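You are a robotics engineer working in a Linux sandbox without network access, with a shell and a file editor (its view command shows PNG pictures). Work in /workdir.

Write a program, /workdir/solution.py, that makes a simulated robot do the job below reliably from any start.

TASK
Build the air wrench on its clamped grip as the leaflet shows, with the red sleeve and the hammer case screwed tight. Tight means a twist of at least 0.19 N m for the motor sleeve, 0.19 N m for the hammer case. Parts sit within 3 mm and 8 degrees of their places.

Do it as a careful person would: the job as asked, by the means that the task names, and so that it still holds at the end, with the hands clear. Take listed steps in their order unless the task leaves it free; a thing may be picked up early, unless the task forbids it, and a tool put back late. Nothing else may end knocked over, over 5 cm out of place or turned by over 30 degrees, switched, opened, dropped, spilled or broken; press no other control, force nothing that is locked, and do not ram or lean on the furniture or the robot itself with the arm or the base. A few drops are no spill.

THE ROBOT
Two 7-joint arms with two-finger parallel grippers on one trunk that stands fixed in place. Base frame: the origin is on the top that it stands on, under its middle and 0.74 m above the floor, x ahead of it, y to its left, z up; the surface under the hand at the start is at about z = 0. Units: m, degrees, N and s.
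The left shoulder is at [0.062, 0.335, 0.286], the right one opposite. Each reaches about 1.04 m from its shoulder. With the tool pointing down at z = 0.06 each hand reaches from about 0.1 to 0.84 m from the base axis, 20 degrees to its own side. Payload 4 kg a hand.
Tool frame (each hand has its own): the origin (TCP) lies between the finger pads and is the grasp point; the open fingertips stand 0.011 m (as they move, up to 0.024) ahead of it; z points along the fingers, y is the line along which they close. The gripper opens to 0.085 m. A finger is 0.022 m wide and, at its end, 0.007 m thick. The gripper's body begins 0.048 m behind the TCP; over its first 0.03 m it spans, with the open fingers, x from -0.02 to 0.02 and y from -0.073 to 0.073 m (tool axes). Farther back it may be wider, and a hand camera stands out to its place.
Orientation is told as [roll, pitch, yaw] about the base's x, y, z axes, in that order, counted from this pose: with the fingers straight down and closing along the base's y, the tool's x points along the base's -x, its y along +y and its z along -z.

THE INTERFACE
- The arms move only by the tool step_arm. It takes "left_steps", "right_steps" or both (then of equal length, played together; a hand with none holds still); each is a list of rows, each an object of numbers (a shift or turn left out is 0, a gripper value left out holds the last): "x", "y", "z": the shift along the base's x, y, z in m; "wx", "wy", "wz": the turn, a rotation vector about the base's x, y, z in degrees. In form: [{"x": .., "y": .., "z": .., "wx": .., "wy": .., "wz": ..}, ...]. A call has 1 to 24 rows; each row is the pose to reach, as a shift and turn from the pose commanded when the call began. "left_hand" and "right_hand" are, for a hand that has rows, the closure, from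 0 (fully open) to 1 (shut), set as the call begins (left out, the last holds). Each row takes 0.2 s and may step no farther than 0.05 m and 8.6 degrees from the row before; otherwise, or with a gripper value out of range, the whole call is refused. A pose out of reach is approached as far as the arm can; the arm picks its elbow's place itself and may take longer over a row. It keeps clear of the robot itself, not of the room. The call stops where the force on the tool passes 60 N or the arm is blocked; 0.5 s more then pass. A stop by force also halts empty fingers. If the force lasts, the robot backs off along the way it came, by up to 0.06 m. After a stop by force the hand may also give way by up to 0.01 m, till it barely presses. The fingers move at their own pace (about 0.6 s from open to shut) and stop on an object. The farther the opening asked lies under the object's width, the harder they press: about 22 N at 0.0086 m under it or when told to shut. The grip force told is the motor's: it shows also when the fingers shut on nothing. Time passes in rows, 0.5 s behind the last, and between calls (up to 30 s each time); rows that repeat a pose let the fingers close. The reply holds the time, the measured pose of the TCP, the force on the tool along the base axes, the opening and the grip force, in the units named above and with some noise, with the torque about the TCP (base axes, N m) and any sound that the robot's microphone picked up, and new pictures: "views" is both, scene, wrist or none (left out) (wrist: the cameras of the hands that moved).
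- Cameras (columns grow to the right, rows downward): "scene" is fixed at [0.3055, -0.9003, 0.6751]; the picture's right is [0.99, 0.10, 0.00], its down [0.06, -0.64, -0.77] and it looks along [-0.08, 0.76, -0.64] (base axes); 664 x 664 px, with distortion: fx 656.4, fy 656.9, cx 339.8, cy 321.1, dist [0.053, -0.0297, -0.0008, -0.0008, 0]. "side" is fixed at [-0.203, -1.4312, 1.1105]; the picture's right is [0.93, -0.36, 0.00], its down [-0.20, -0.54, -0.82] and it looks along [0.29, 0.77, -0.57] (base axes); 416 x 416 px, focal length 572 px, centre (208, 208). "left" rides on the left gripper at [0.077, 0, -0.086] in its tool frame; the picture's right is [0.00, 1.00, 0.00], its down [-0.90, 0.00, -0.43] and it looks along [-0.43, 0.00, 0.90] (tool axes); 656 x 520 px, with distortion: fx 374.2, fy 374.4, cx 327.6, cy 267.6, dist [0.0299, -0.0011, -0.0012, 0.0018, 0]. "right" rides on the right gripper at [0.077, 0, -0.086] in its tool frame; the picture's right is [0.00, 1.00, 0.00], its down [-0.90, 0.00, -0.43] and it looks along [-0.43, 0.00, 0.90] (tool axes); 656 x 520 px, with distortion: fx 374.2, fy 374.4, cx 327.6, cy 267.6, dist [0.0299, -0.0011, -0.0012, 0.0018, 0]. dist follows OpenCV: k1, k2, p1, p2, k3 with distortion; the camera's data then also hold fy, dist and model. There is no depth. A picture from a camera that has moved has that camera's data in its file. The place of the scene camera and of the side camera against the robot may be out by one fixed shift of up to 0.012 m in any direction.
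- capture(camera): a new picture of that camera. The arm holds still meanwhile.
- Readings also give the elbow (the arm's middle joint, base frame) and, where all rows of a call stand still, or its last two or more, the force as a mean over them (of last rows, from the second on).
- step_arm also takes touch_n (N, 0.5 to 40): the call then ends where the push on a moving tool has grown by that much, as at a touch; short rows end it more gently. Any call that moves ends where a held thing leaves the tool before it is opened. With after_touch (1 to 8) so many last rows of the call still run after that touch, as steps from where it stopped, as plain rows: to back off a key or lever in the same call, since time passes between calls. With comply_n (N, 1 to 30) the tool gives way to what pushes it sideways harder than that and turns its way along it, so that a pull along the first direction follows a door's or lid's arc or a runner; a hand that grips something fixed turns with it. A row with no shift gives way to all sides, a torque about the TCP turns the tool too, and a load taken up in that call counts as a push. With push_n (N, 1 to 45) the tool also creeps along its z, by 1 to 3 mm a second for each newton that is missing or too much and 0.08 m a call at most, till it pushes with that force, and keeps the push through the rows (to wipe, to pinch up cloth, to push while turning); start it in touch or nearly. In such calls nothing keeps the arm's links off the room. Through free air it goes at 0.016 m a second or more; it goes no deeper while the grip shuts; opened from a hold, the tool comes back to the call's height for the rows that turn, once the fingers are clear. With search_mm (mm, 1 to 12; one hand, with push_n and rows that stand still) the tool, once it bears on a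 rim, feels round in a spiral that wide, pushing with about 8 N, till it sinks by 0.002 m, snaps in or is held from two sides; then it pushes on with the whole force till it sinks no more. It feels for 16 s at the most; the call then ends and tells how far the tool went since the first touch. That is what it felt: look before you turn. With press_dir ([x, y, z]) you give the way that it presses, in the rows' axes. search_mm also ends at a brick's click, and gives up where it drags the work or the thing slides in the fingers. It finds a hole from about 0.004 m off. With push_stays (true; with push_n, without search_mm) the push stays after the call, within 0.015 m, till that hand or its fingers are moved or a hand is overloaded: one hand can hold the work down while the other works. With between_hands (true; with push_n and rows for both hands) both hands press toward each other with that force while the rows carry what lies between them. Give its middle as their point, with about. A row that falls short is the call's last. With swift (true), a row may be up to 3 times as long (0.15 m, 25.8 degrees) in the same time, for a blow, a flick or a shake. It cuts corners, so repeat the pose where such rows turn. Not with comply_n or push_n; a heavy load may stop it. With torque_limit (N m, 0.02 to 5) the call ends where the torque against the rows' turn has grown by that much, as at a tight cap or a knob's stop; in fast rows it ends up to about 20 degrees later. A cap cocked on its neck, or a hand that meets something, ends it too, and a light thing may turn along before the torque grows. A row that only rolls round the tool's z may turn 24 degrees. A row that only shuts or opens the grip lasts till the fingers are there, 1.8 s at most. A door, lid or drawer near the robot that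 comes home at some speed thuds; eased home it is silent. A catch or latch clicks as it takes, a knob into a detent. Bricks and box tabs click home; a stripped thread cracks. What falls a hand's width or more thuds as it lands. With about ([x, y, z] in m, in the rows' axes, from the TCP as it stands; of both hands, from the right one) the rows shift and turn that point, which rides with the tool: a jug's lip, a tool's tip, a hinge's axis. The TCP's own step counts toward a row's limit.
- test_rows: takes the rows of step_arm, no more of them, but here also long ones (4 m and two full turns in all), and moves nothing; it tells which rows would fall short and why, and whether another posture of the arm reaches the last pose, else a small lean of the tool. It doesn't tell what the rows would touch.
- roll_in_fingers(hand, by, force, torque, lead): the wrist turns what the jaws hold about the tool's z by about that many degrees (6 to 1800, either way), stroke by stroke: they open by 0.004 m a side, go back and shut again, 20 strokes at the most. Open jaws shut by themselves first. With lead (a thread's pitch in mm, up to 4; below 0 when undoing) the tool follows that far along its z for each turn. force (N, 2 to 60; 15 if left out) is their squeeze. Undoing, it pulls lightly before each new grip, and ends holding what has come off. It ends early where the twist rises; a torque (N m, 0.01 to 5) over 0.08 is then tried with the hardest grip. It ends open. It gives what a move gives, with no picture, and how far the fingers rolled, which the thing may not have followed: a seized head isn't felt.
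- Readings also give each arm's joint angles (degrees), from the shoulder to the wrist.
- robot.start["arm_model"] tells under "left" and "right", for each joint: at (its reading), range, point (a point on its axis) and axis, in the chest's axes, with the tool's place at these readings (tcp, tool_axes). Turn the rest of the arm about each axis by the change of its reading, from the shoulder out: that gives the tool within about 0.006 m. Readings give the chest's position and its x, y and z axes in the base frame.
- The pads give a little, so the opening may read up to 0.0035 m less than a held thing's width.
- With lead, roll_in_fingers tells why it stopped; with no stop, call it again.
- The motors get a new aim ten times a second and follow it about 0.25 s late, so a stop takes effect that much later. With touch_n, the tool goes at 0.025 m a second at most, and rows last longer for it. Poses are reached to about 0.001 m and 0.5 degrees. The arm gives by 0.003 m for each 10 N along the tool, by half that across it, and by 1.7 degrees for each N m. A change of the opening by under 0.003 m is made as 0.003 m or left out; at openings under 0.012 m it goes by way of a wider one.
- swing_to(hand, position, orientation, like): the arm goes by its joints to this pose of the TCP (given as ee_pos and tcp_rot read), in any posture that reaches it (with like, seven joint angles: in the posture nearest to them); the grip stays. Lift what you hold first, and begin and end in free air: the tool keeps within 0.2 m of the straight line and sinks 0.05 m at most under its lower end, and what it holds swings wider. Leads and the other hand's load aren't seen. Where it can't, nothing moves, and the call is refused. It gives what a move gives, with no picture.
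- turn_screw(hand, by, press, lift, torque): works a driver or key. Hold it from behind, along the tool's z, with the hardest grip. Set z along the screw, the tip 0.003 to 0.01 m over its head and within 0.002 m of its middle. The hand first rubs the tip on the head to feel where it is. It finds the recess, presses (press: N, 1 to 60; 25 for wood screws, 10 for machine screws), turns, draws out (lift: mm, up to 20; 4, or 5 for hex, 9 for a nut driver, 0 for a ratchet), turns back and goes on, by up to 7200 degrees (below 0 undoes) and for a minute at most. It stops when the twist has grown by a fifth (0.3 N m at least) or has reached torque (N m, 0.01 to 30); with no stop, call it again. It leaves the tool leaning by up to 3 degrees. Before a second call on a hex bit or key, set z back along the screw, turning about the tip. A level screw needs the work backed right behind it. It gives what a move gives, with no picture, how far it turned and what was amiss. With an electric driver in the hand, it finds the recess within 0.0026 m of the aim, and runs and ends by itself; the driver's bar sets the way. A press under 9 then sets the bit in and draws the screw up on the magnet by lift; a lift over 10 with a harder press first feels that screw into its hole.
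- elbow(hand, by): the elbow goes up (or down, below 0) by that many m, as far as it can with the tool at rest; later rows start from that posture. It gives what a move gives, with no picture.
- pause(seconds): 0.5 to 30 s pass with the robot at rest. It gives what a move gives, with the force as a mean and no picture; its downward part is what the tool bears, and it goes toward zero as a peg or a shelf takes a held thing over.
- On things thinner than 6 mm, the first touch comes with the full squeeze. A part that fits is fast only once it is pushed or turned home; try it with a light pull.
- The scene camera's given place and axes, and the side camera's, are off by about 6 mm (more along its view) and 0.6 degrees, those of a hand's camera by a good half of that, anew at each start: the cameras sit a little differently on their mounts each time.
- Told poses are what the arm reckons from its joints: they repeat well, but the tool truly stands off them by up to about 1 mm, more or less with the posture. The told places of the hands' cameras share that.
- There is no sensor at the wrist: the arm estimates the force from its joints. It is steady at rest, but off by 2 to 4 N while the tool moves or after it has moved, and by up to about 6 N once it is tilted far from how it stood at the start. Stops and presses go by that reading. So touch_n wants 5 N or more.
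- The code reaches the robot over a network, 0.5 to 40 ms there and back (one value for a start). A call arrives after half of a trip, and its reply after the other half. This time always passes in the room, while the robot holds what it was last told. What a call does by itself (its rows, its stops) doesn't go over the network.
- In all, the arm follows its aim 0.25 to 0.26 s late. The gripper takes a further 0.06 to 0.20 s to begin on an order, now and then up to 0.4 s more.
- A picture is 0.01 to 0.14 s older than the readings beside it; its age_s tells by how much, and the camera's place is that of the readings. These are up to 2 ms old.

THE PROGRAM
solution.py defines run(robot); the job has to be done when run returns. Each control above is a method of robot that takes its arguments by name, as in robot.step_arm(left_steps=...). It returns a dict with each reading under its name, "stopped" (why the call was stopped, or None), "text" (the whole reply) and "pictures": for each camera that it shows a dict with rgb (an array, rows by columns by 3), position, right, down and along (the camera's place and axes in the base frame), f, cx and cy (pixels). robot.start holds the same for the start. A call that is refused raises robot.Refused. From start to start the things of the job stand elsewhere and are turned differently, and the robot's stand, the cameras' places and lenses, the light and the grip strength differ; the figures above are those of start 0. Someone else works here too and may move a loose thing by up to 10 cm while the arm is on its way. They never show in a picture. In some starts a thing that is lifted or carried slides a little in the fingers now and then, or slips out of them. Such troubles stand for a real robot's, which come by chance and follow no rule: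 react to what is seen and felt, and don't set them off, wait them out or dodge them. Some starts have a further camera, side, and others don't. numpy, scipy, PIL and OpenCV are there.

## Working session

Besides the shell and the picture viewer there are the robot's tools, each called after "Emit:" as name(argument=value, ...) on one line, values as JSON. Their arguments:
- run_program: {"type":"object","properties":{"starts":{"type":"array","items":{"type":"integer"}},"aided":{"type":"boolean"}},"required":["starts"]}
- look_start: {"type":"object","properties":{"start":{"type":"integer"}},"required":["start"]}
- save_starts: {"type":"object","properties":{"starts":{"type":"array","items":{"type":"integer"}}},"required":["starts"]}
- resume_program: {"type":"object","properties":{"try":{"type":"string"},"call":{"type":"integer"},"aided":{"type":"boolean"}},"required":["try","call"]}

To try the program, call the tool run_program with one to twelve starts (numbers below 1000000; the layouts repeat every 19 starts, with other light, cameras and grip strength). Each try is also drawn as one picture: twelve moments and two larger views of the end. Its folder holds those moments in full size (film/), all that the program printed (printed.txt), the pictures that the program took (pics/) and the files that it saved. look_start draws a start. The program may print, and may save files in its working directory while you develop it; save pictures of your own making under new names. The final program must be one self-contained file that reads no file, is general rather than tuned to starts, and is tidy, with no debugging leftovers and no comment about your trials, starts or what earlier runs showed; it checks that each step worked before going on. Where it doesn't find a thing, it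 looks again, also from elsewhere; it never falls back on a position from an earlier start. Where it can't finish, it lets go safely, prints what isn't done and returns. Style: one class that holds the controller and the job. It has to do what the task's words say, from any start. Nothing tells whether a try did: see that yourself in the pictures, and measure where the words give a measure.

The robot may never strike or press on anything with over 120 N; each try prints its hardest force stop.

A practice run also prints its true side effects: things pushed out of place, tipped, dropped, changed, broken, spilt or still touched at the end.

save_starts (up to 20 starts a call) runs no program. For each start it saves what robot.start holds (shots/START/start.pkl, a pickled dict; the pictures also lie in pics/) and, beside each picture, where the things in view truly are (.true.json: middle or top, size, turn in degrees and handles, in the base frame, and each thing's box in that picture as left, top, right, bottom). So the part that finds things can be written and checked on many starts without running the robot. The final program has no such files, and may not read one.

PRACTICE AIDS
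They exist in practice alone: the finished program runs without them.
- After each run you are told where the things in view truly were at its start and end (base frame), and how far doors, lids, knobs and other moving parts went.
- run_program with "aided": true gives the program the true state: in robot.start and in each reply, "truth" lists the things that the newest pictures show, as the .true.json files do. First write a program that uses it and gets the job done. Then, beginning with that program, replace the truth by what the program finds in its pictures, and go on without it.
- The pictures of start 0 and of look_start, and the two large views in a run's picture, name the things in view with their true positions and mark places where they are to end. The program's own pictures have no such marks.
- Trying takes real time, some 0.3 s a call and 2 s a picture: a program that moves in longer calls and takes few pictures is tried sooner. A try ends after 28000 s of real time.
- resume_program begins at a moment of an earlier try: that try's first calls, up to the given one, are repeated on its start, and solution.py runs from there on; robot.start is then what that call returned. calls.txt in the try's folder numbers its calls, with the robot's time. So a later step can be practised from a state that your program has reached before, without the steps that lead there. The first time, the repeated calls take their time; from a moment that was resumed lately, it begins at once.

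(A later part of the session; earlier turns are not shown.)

View /workdir/my/a.png

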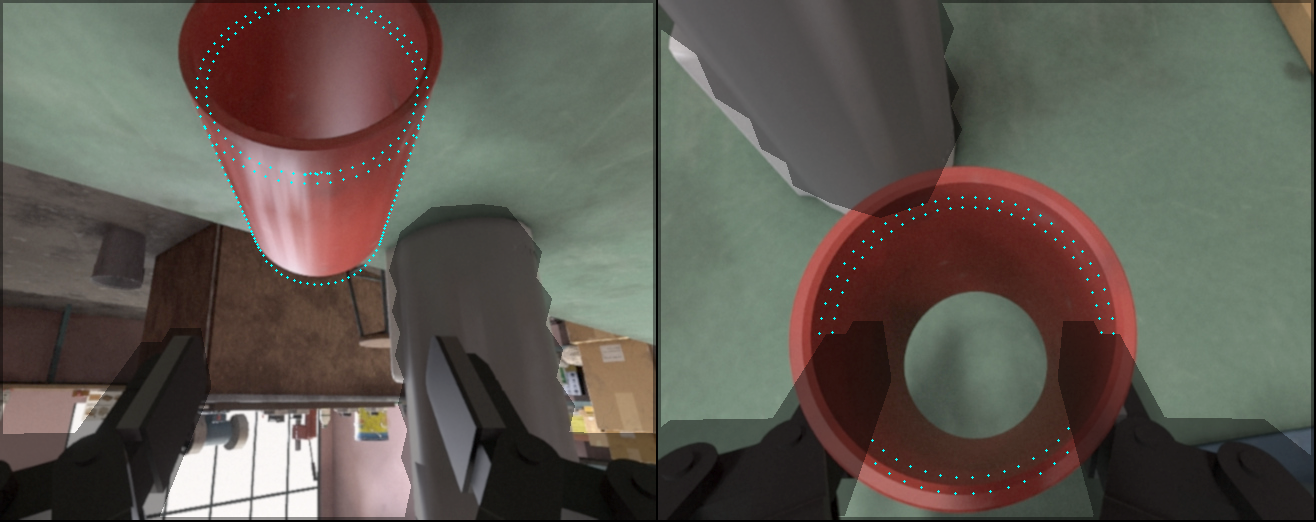

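```bash
cd /workdir; wc -l src/*.py; cat src/00_base.py src/10_shapes.py
```

```text
  169 src/00_base.py
   96 src/10_shapes.py
  133 src/12_kinds.py
   54 src/14_maps.py
   34 src/16_steps.py
  237 src/20_class.py
  191 src/30_vision.py
  194 src/32_find.py
  211 src/40_plan.py
  405 src/50_job.py
 1724 total
"""Builds the air wrench on its clamped grip, part by part, as the leaflet shows.

The hand cameras are calibrated on the grip, every part is found and measured by
fitting its edges, and each step is looked at before the next one begins.
Shapes are written in millimetres; everything else is in m, degrees and N.
"""
import math
from itertools import product
from types import SimpleNamespace

import cv2
import numpy as np
from numpy.linalg import inv, norm
from scipy.spatial.transform import Rotation

MM = 0.001
X, Y, Z = np.eye(3)
DOWN = np.diag([-1.0, 1.0, -1.0])
HANDS = ("left", "right")
TIGHT = 0.3  # N m; the job asks for 0.19


def record(**fields):
    """Named fields; a record is equal only to itself."""
    return SimpleNamespace(identity=object(), **fields)


def other_than(hand):
    return HANDS[hand == "left"]


# ---------------------------------------------------------------- geometry

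def unit(v):
    return v / (norm(v, axis=-1, keepdims=True) + 1e-12)


def turn(axis, degrees):
    return Rotation.from_rotvec(np.multiply.outer(np.radians(degrees), axis)).as_matrix()


def rotvec(R):
    return Rotation.from_matrix(R).as_rotvec(degrees=True)


def frame(p=(0, 0, 0), R=np.eye(3)):
    T = np.zeros(np.broadcast_shapes(np.shape(p)[:-1], np.shape(R)[:-2]) + (4, 4))
    T[..., :3, :3], T[..., :3, 3], T[..., 3, 3] = R, p, 1
    return T


def spin(degrees):
    return frame(R=turn(Z, degrees))


def shifted(T, by):
    return frame(T[..., :3, 3] + by, T[..., :3, :3])


def turned(T, R, about):
    """The pose turned by R about a point."""
    return frame(about, R) @ frame(-np.asarray(about)) @ T


def apply(T, points):
    origin = T[:3, 3] if T.ndim == 2 else T[:, None, :3, 3]
    return np.asarray(points, float) @ np.swapaxes(T[..., :3, :3], -1, -2) + origin


def wrap(degrees, period=360):
    return (degrees + period / 2) % period - period / 2


def bearing_of(v):
    return math.degrees(math.atan2(v[1], v[0]))


def corners(low, high):
    return np.array([[x, y, z] for x in (low[0], high[0]) for y in (low[1], high[1])
                     for z in (low[2], high[2])], float)


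def box_skin(low, high, step):
    """Points all over the outside of a box."""
    ticks = [np.linspace(a, b, math.ceil((b - a) / step) + 1) for a, b in zip(low, high)]
    points = np.stack(np.meshgrid(*ticks), -1).reshape(-1, 3)
    return points[((points == low) | (points == high)).any(1)] * MM


def ring(radius, z, x=0, y=0, oval=(1, 1)):
    """Edge samples (point, tangent) of a level circle or oval."""
    rx, ry = radius * np.array(oval)
    count = int(np.clip(rx * 2.6, 14, 60))
    a = (np.arange(count) + 0.5) * 2 * np.pi / count
    c, s = np.cos(a), np.sin(a)
    return np.c_[(x + rx * c) * MM, (y + ry * s) * MM, 0 * a + z * MM, -s, c, 0 * a]


def line(a, b, count=None):
    """Edge samples (point, tangent) of a straight edge."""
    a, b = np.array(a, float), np.array(b, float)
    count = count or int(np.clip(norm(b - a) / 2, 3, 24))
    along = (np.arange(count) + 0.5) / count
    return np.c_[(a + np.outer(along, b - a)) * MM, np.tile(unit(b - a), (count, 1))]


def tube(outer, bottom, top, inner=0, x=0, y=0):
    return outer, bottom, top, inner, x, y


def flanks(body, eye):
    """The two straight outlines of a tube as seen from a point."""
    radius, bottom, top, _, x, y = body
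    to_eye = eye[:2] / MM - [x, y]
    half = math.acos(min(1.0, radius / (norm(to_eye) + 1e-9)))
    feet = [(x + radius * math.cos(a), y + radius * math.sin(a))
            for a in math.atan2(to_eye[1], to_eye[0]) + np.array([-half, half])]
    return np.vstack([line((*foot, bottom), (*foot, top)) for foot in feet])


def hidden(tubes, points, eye):
    """Which points lie behind one of the tubes."""
    if not len(tubes):
        return np.zeros(len(points), bool)
    outer, bottom, top, inner, x, y = np.array(tubes, float).T * MM
    skin = 0.3 * MM
    ray = eye - points
    rise = np.where(abs(ray[:, 2:]) < 1e-9, 1e-9, ray[:, 2:])
    a, b = (bottom + skin - points[:, 2:]) / rise, (top - skin - points[:, 2:]) / rise
    enter, leave = np.maximum(np.minimum(a, b), 0), np.minimum(np.maximum(a, b), 1)
    px, py = points[:, :1] - x, points[:, 1:2] - y

    def radius(t):
        return np.hypot(px + t * ray[:, :1], py + t * ray[:, 1:2])

    flat = (ray[:, :2] ** 2).sum(1, keepdims=True) + 1e-12
    nearest = np.clip(-(px * ray[:, :1] + py * ray[:, 1:2]) / flat, enter, leave)
    in_wall = (inner == 0) | (np.maximum(radius(enter), radius(leave)) > inner + skin)
    return ((enter < leave) & (radius(nearest) < outer - skin) & in_wall).any(1)


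def inside(tubes, points):
    """Which points lie within the outer wall of one of the tubes."""
    x, y, z = np.moveaxis(points / MM, -1, 0)
    return np.any([(np.hypot(x - a, y - b) < outer) & (z > bottom) & (z < top)
                   for outer, bottom, top, _, a, b in tubes], 0)


def sample(image, uv, mode=cv2.INTER_LINEAR):
    uv = np.asarray(uv, np.float32)
    return cv2.remap(image, uv[..., 0], uv[..., 1], mode)


def robust_step(J, residual, weight, state, scale):
    """One reweighted least-squares step; the parameters have unit priors about -state."""
    step = np.zeros(J.shape[1])
    for _ in range(5):
        w = weight / (1 + ((residual - J @ step) / scale) ** 2)
        step = np.linalg.solve(J.T @ (J * w[:, None]) + np.eye(len(step)),
                               J.T @ (w * residual) - state)
    return step


def twisted(T, twist):
    """The pose moved by a shift and a turn about its own origin, both in base axes."""
    return frame(T[:3, 3] + twist[:3],
                 Rotation.from_rotvec(twist[3:6], degrees=True).as_matrix() @ T[:3, :3])


# ------------------------------------------------------------------ shapes

def shape(tubes, edges, sides=None, **facts):
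    """A body for the cameras: tubes that hide, fixed edges, and tubes with straight outlines."""
    return record(tubes=tubes, edges=np.vstack(edges),
                  sides=tubes if sides is None else sides, **facts)


def skin(tubes):
    """Points all over the outside of some tubes."""
    points = []
    for outer, bottom, top, _, x, y in tubes:
        rings = [(outer, z) for z in np.linspace(bottom, top, int((top - bottom) / 1.4) + 2)]
        rings += [(r, z) for r in np.arange(0.3, outer, 1.4) for z in (bottom, top)]
        for r, z in rings:
            a = np.linspace(0, 2 * np.pi, int(4.5 * r) + 4)
            points.append(np.c_[x + r * np.cos(a), y + r * np.sin(a), 0 * a + z])
    return np.vstack(points) * MM


def fingertip(width):
    """How far the fingertips stand ahead of the TCP at this opening."""
    return 0.0109 + 0.94 * (math.sqrt(0.05715 ** 2 - (width / 2 - 0.0049) ** 2) - 0.043)


def finger_hulls(width):
    """Convex pieces of the gripper that its own camera sees, in the tool frame."""
    tip, gap = fingertip(width), width / 2
    hulls = [corners((-0.02, -0.042, -0.08), (0.02, 0.042, -0.048))]
    for side in ([1, 1, 1], [1, -1, 1]):
        link = np.vstack([corners((-0.015, gap + 0.005, tip - 0.052), (0.015, gap + 0.032, tip - 0.042)),
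                          corners((-0.02, 0.005, -0.09), (0.02, 0.072, -0.07))])
        hulls += [corners((-0.011, gap, tip - 0.038), (0.011, gap + 0.0075, tip)) * side,
                  corners((-0.011, gap, tip - 0.045), (0.011, gap + 0.0135, tip - 0.007)) * side,
                  link * side]
    return hulls


def finger_skin(opening, width):
    """Points on both fingers while they close from an opening to a width, in the tool frame."""
    gap, tip = opening / 2 / MM, fingertip(width) / MM
    finger = np.vstack([box_skin((-11, gap - 2, tip - 14), (11, gap + 7.5, tip), 4),
                        box_skin((-11, gap + 4, tip - 40), (11, gap + 13.5, tip - 7), 6),
                        box_skin((-15, gap + 5, tip - 55), (15, gap + 32, tip - 39), 8),
                        box_skin((-20, gap - 2, tip - 54), (20, gap + 14, tip - 42), 8)])
    return np.vstack([finger, finger * [1, -1, 1]])


def hand_skin():
    """Points on the palm, the cameras and the wrist, in the tool frame."""
    a = np.radians(np.arange(0, 360, 20))
    rings = [np.c_[r * np.cos(a), r * np.sin(a), 0 * a - back] * MM
             for r, backs in ((38, range(103, 170, 15)), (48, range(170, 360, 20))) for back in backs]
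    return np.vstack(rings + [box_skin(low, high, 14) for low, high in (
        ((-20, -42, -103), (20, 42, -48)), ((-20, -72, -90), (20, 72, -62)), ((40, -15, -116), (97, 15, -80)),
        ((35, -45, -170), (82, 45, -137)), ((-56, -18, -122), (-33, 18, -83)))])


def grip_shape():
    """The clamped grip: x along the handle, z from the bench."""
    tubes = [tube(29.9, 0, 32), tube(25.3, 0, 36), tube(25.3, 36, 40.5, 15.4)]
    tubes += [tube(2, 40, 100, 0, 0, y) for y in (-24, 24)]
    tubes += [tube(17, 0, 33, 0, x) for x in range(42, 120, 12)]
    tubes += [tube(10, 0, 38, 0, 96, y) for y in (-23, -8, 8, 23)]
    edges = [ring(29.9, 32.1), ring(25.33, 40.5), ring(15.38, 40.5), line((-40, -35, 6), (-40, 35, 6))]
    for side in (-1, 1):
        edges += [ring(5.2, 8, -32, 37 * side), ring(5.2, 8, 136, 37 * side), ring(6.1, 39.6, 96, 23 * side),
                  line((-35, 45.8 * side, 6), (125, 45.8 * side, 6))]
    tops = [np.mgrid[x0:x1:1.4, y0:y1:1.4, z:z + 1].reshape(3, -1).T * MM for x0, x1, y0, y1, z in (
        (-41, 145, -46, 47, 6), (25, 135, -17, 18, 38), (85, 107, -31, 32, 44), (135, 163, -7, 8, 27))]
    bolts = [tube(5.2, 6, 12, 0, x, y) for x in (-32, 136) for y in (-37, 37)]
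    return shape(tubes, edges, [tube(1.94, 42, 93, 0, 0, y) for y in (-24, 24)],
                 skin=np.vstack([skin(tubes + bolts), *tops]))


def pad_shape(side):
    """The light side face of an open finger pad, with spots that are light and dark, in the tool frame."""
    edges = [line((11, y * side, -24), (11, y * side, 7)) for y in (44.35, 49.45)]
    edges += [line((11, 44.8 * side, z), (11, 49 * side, z), 12) for z in (-25.86, 8.4)]

    def spots(ys, top, end):
        sides = [line((11, y * side, -24), (11, y * side, top)) for y in ys]
        return np.vstack(sides + [line((11, 45 * side, end), (11, 49 * side, end), 8)])[:, :3]

    return shape([], edges, light=spots((45, 48.8), 6, -25.2), dark=spots((43.7, 50.2), -2, -26.6))


GRIP, PADS, HAND_SKIN = grip_shape(), (pad_shape(-1), pad_shape(1)), hand_skin()

# The robot's own stand as balls (x, y, z, radius): the trunk with its foot, and the two arms' bases.
STAND = np.array([[0, 0, z, 0.045 if z < 0.09 else 0.025] for z in np.arange(0.02, 0.9, 0.03)]
                 + [[0.06, y, z, 0.047] for y in (-0.33, 0.33) for z in np.arange(0.02, 0.3, 0.03)])


# ------------------------------------------------------------------- parts
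```

```bash
cd /workdir; cat src/12_kinds.py src/14_maps.py src/16_steps.py
```

```text
def notches(z):
    edges = []
    for side in (-1, 1):
        edges += [line((22.3 * side, y, z), (25.3 * side, y, z), 5) for y in (-2.35, 2.35)]
        edges.append(line((21.6 * side, -1.8, z), (21.6 * side, 1.8, z), 5))
    return edges


def slots(z):
    pair = np.vstack([line((9, y, z), (18, y, z), 6) for y in (-2.2, 2.2)])
    return [np.c_[pair[:, :3] @ R.T, pair[:, 3:] @ R.T] for R in turn(Z, np.arange(0, 360, 60))]


def lugs(z):
    """The outline of the anvil's hub with its two round lugs."""
    hub, lug = ring(12.7, z), ring(6.8, z, 13.6)
    lug = lug[lug[:, 0] > 0.0126]
    return [hub[abs(hub[:, 0]) < 0.0102], lug, lug * [-1, 1, 1, -1, 1, 1]]


def block(x, y, bottom, top):
    """The twelve edges of a box, given by its least and greatest x and y."""
    edges = [line((a, b, bottom), (a, b, top)) for a in x for b in y]
    for z in (bottom, top):
        edges += [line((x[0], b, z), (x[1], b, z), 6) for b in y]
        edges += [line((a, y[0], z), (a, y[1], z), 4) for a in x]
    return edges


def standing(material, level, outer, inner=0, tilt=0):
    """A way to stand, and the coloured ring (its level and radii) that gives it away from above."""
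    return record(material=material, tilt=tilt, R=turn(Y, tilt), level=level * MM, ring=(outer, inner))


def lying(material, tilt=90, roll=90):
    """A way to lie or lean, by the angle of the part's axis from the vertical."""
    return record(material=material, tilt=tilt, R=turn(Y, tilt) @ turn(Z, roll), level=None, ring=None)


def hold(width, level, depth, azimuths=range(0, 360, 10), sides=(0, -8, 8), endwise=False):
    """A place to grip a part: its width and level there, and how far the fingertips pass that.

    It lists the grasps by azimuth, by pitch (the tool's angle to the part's axis) and by the shift along the pads.
    """
    pitches = (90,) if endwise else (0, 15, 30, 35, 40, 45, 50, 55, 65, 75, 90, 105, 120, 130, 135, 145, 165, 180)
    grasps = np.array(list(product(azimuths, {wrap(side * pitch) for pitch in pitches for side in (1, -1)}, sides)))
    return record(width=width * MM, centre=Z * level * MM, depth=depth * MM, grasps=grasps,
                  R=turn(Z, grasps[:, 0]) @ turn(X if endwise else Y, grasps[:, 1]) @ DOWN)


def kind(name, tubes, edges, ways, holds, sides=slice(None), period=0, usual=1, reversible=False, rolls=True):
    """A sort of part. Its frame has z along its axis, from the end that goes in first.

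    ways are the ways in which it rests, the usual ones first. It is built in by the first of its holds.
    period is the turn after which it looks the same (0: any).
    """
    points, height = skin(tubes), max(t[2] for t in tubes) * MM
    material = " ".join(way.material for way in ways)
    leanings = [lying(material, tilt) for tilt in range(13, 90 if reversible else 180, 13)
                if all(abs(tilt - way.tilt) > 8 for way in ways)]
    for way in ways + leanings:
        way.T = frame(R=way.R) @ frame(-Z * height / 2)
        way.T = shifted(way.T, -Z * apply(way.T, points)[:, 2].min())
        way.level = way.level or apply(way.T, Z * height / 2)[2] + 0.002
    return shape(tubes, edges, tubes[sides], name=name, ways=ways, usual=ways[:usual], leanings=leanings, holds=holds,
                 period=period, reversible=reversible, rolls=rolls, skin=points, height=height,
                 radius=norm(points[:, :2], axis=1).max())


def plate(name, material, pocket_up):
    flat, hollow = (0, 12) if pocket_up else (12, 0)
    tubes = [tube(25.9, *sorted((flat, 6)), 6.5), tube(25.9, *sorted((6, hollow)), 14.4)]
    edges = [ring(25.8, 11.9), ring(25.8, 0.1), ring(7.25, flat), ring(15.3, hollow), ring(6.4, 6)]
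    ways = [standing(material, 12, 25, 16), standing(material, 12, 25, 16, 180), lying(material)]
    return kind(name, tubes, edges + notches(12) + notches(0), ways, [hold(52, 7, 4.5)], period=180)


BEARING = kind(
    "bearing", [tube(13.9, 0, 10, 6.2)],
    [ring(r, z) for z in (0, 10) for r in (11.78, 8.16)] + [ring(r, z) for z in (0.5, 9.5) for r in (13.75, 6.5)],
    [standing("red wall brown", 10, 12, 8), lying("grey")], [hold(28, 8, 3), hold(28, 5, 3)], reversible=True)
BRONZE, ALLOY = plate("bronze plate", "brass wood", False), plate("alloy plate", "grey", True)
ROTOR = kind(
    "rotor", [tube(5.9, 0, 12.5), tube(18.9, 12.5, 52.3), tube(5.9, 52.3, 82)],
    [ring(18.9, 12.8), ring(18.9, 52.3), ring(4.7, 82.3), ring(5, 0)] + slots(52.3) + slots(12.5),
    [standing("grey", 52, 18), lying("grey")], [hold(12, 66, 8), hold(38, 38, 9)], period=60)
CYLINDER = kind(
    "cylinder", [tube(25.9, 0, 40, 20.5)],
    [ring(25.85, z) for z in (0.1, 39.9)] + [ring(1, z, oval=(20.3, 22)) for z in (0, 40)] + notches(40) + notches(0),
    [standing("grey", 40, 26, 21), lying("grey")], [hold(52, 25, 8)], period=180, reversible=True)
VANE = kind(
    "vane", [tube(1.5, 0, 40, 0, x) for x in (-4, -2, 0, 2, 4)], block((-5.5, 5.5), (-1.5, 1.5), 0, 40),
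    [standing("brown", 40, 3), lying("brown")],
    [hold(3, 34, 5, (0, 180), (-4.5, 4.5)), hold(11, 31, 5, (90, 270)), hold(40, 20, 3, (90, 270), endwise=True)],
    sides=slice(0), period=180, reversible=True, rolls=False)
SLEEVE = kind(
    "sleeve", [tube(30, 0, 82, 27)], [ring(r, z) for z in (0, 82) for r in (29.95, 27.4)],
    [lying("red"), standing("red", 82, 30, 26)], [hold(60, 60, 9), hold(60, 41, 7)], usual=2, reversible=True)
CAGE = kind(
    "cage", [tube(21.95, 0, 22, 6), tube(21.95, 22, 43.6, 9.45)],
    [ring(21.9, 43.5), ring(21.9, 0.3), ring(9.45, 43.6), ring(5.9, 22), ring(6.5, 0)]
    + [ring(4.42, 43.6, x) for x in (-15.55, 15.55)],
    [standing("grey", 44, 21, 10), standing("grey", 44, 21, 8, 180), lying("grey")],
    [hold(44, 28, 8), hold(44, 18, 8)], period=180)
PIN = kind(
    "pin", [tube(3.9, 0, 29.3)], [ring(3.25, 29.3), ring(3.9, 0.6)], [standing("grey", 29, 3.2), lying("grey")],
    [hold(8, 23, 5), hold(8, 27, 2.5), hold(29.5, 14.6, 3, endwise=True)], reversible=True)
BUSH = kind(
    "bush", [tube(8.8, 0, 12, 4.5)], [ring(r, z) for z in (0.2, 11.8) for r in (8.72, 4.6)],
    [standing("brass wood", 12, 8.5, 4.5), lying("brass wood")],
    [hold(18, 9, 3.5), hold(12, 6, 7, endwise=True)], reversible=True)
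SPRING = kind(
    "spring", [tube(8.3, 0, 18, 6.5)], [ring(r, z) for z in (0.5, 18) for r in (8.3, 6.5)],
    [standing("grey", 17, 8, 5.5), lying("grey")], [hold(16.6, 14, 4), hold(18, 9, 7, endwise=True)], reversible=True)
ANVIL = kind(
    "anvil", [tube(3.9, 0, 27.3), tube(10, 37, 66.4), tube(6.8, 27.3, 37, 0, 13.6), tube(6.8, 27.3, 37, 0, -13.6),
              tube(12.7, 27.3, 37), tube(6.3, 66.4, 81.4)],
    [ring(3.3, 1), ring(10, 37), ring(10, 66.4)] + lugs(27.3) + lugs(37) + block((-6.1, 6.1), (-6.1, 6.1), 66.4, 81.4),
    [lying("grey", 96.4), lying("grey", 104, 0), standing("grey", 37, 12, 0, 180)],
    [hold(20, 55, 5), hold(7.8, 13, 6), hold(12.7, 76, 5, range(0, 360, 90))],
    sides=slice(4), period=180, rolls=False)
CASE = kind(
    "case", [tube(26.1, 0, 7.9, 24), tube(29.8, 7.9, 13, 24), tube(27.45, 20, 53, 24), tube(15.6, 63.9, 81.3, 10.5),
             tube(28.6, 13, 20, 24), tube(26, 53, 57.5, 10.5), tube(24.1, 57.5, 60.7, 10.5), tube(15.6, 60.7, 64, 10.5)],
    [ring(24.15, 0), ring(29.8, 7.9), ring(24.1, 60.7), ring(15.6, 63.9), ring(15.55, 80), ring(13, 81.3),
     ring(10.55, 80.5)],
    [lying("grey", 94.2), standing("grey", 62, 26), standing("grey", 78, 27, 22, 180)],
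    [hold(54.7, 46, 9), hold(55, 32, 7)], sides=slice(4), usual=2)
KINDS = (SLEEVE, BRONZE, CASE, ROTOR, CYLINDER, CAGE, ALLOY, ANVIL, BEARING, BUSH, VANE, SPRING, PIN)

# Materials by their colour against the bench: log(red / green), log(blue / green).
MATERIALS = {"bench": (0.0, 0.0), "grey": (0.19, 0.14), "blue": (0.02, 0.3), "brass": (0.42, -0.52),
             "wood": (0.42, -0.25), "brown": (0.66, -0.22), "red": (0.7, 0.02), "wall": (0.42, 0.15)}


# -------------------------------------------------------------------- maps

CELL = 2 * MM
MAP_ORIGIN = np.array([-0.128, -0.8])
MAP_SHAPE = (512, 800)


def cells_of(points):
    cells = np.round((points[..., :2] - MAP_ORIGIN) / CELL).astype(int).clip(0, np.array(MAP_SHAPE) - 1)
    return cells[..., 0], cells[..., 1]


def relief(points):
    """A map with the height of the highest point in each cell."""
    heights = np.zeros(MAP_SHAPE, np.float32)
    np.maximum.at(heights, cells_of(points), points[:, 2])
    return heights


def grown(layer, by):
    size = 2 * round(by / CELL) + 1
    layer = layer.astype(np.uint8) if layer.dtype == bool else layer
    return cv2.dilate(layer, cv2.getStructuringElement(cv2.MORPH_ELLIPSE, (size, size)))


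def opened(mask, radius):
    """The mask without what is too narrow for a disc of this radius."""
    return grown(1 - grown(mask == 0, radius), radius)


def middle_of(part):
    return apply(part.T, Z * part.sort.height / 2)


def upright(part):
    return abs(part.T[2, 2]) > 0.995


def points_of(part):
    return apply(part.T, part.sort.skin)


def overlap(part, other):
    """Whether two parts would take up the same piece of the bench."""
    a, b = (set(zip(*cells_of(points_of(p)[::3]))) for p in (part, other))
    return len(a & b) > 0.2 * min(len(a), len(b))


def around(point, radius):
    """The cells of the map that lie this near to a point."""
    row, column = (int(index) for index in cells_of(np.asarray(point)))
    return cv2.circle(np.zeros(MAP_SHAPE, np.uint8), (column, row), round(radius / CELL), 1, -1)


# ------------------------------------------------------------- the leaflet

def step(sort, z, entry, host, yaw=0, at=(0, 0), free=None, across=90, outside=0, pitches=(0,), lead=0, rides=False):
    """One part's seat in the grip's frame, and the way in.

    From the level entry on it may touch something; at the level free it is let go to slide home, or screwed.
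    host is the earlier step that it is lined up with; if it rides on that, it turns with it.
    across bounds the angle between the jaws' travel and the handle, outside keeps the tool off the axis,
    and lead is the pitch of its thread.
    """
    return record(sort=sort, seat=frame(np.array([*at, z]) * MM, turn(Z, yaw)), entry=entry * MM, host=host,
                  free=(free or z) * MM, bears=bool(lead or not free), across=across, outside=outside * MM,
                  pitches=pitches, lead=lead, rides=rides, done=False)


def leaflet():
    bearing = step(BEARING, 36.5, 40.5, None, across=20)
    bronze = step(BRONZE, 40.5, 101, None, 90, across=20)
    rotor = step(ROTOR, 40.3, 52.5, bronze)
    cylinder = step(CYLINDER, 52.5, 101, rotor, 90, across=50)
    vanes = [step(VANE, 52.5, 92.5, rotor, yaw, 14.4 * turn(Z, yaw)[:2, 0], free=74, outside=18, rides=True)
             for yaw in range(0, 360, 60)]
    alloy = step(ALLOY, 92.5, 122.5, rotor, 90, across=50)
    upper = step(BEARING, 98.5, 122.5, alloy, free=100.5)
    sleeve = step(SLEEVE, 32.5, 105, alloy, free=37, lead=1.5)
    cage = step(CAGE, 108.5, 122.5, upper, 90)
    pins = [step(PIN, 123, 152.5, cage, at=(0, y), free=136, rides=True) for y in (-15.55, 15.55)]
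    bush = step(BUSH, 122.5, 152.5, cage, free=148)
    spring = step(SPRING, 134.5, 152.5, cage, free=143.5)
    anvil = step(ANVIL, 125.5, 153, cage, 90, pitches=(40, 45, 50, 55))
    case = step(CASE, 106.5, 207, cage, free=111.5, lead=1.5)
    return [bearing, bronze, rotor, cylinder, *vanes, alloy, upper, sleeve, cage, *pins, bush, spring, anvil, case]
```

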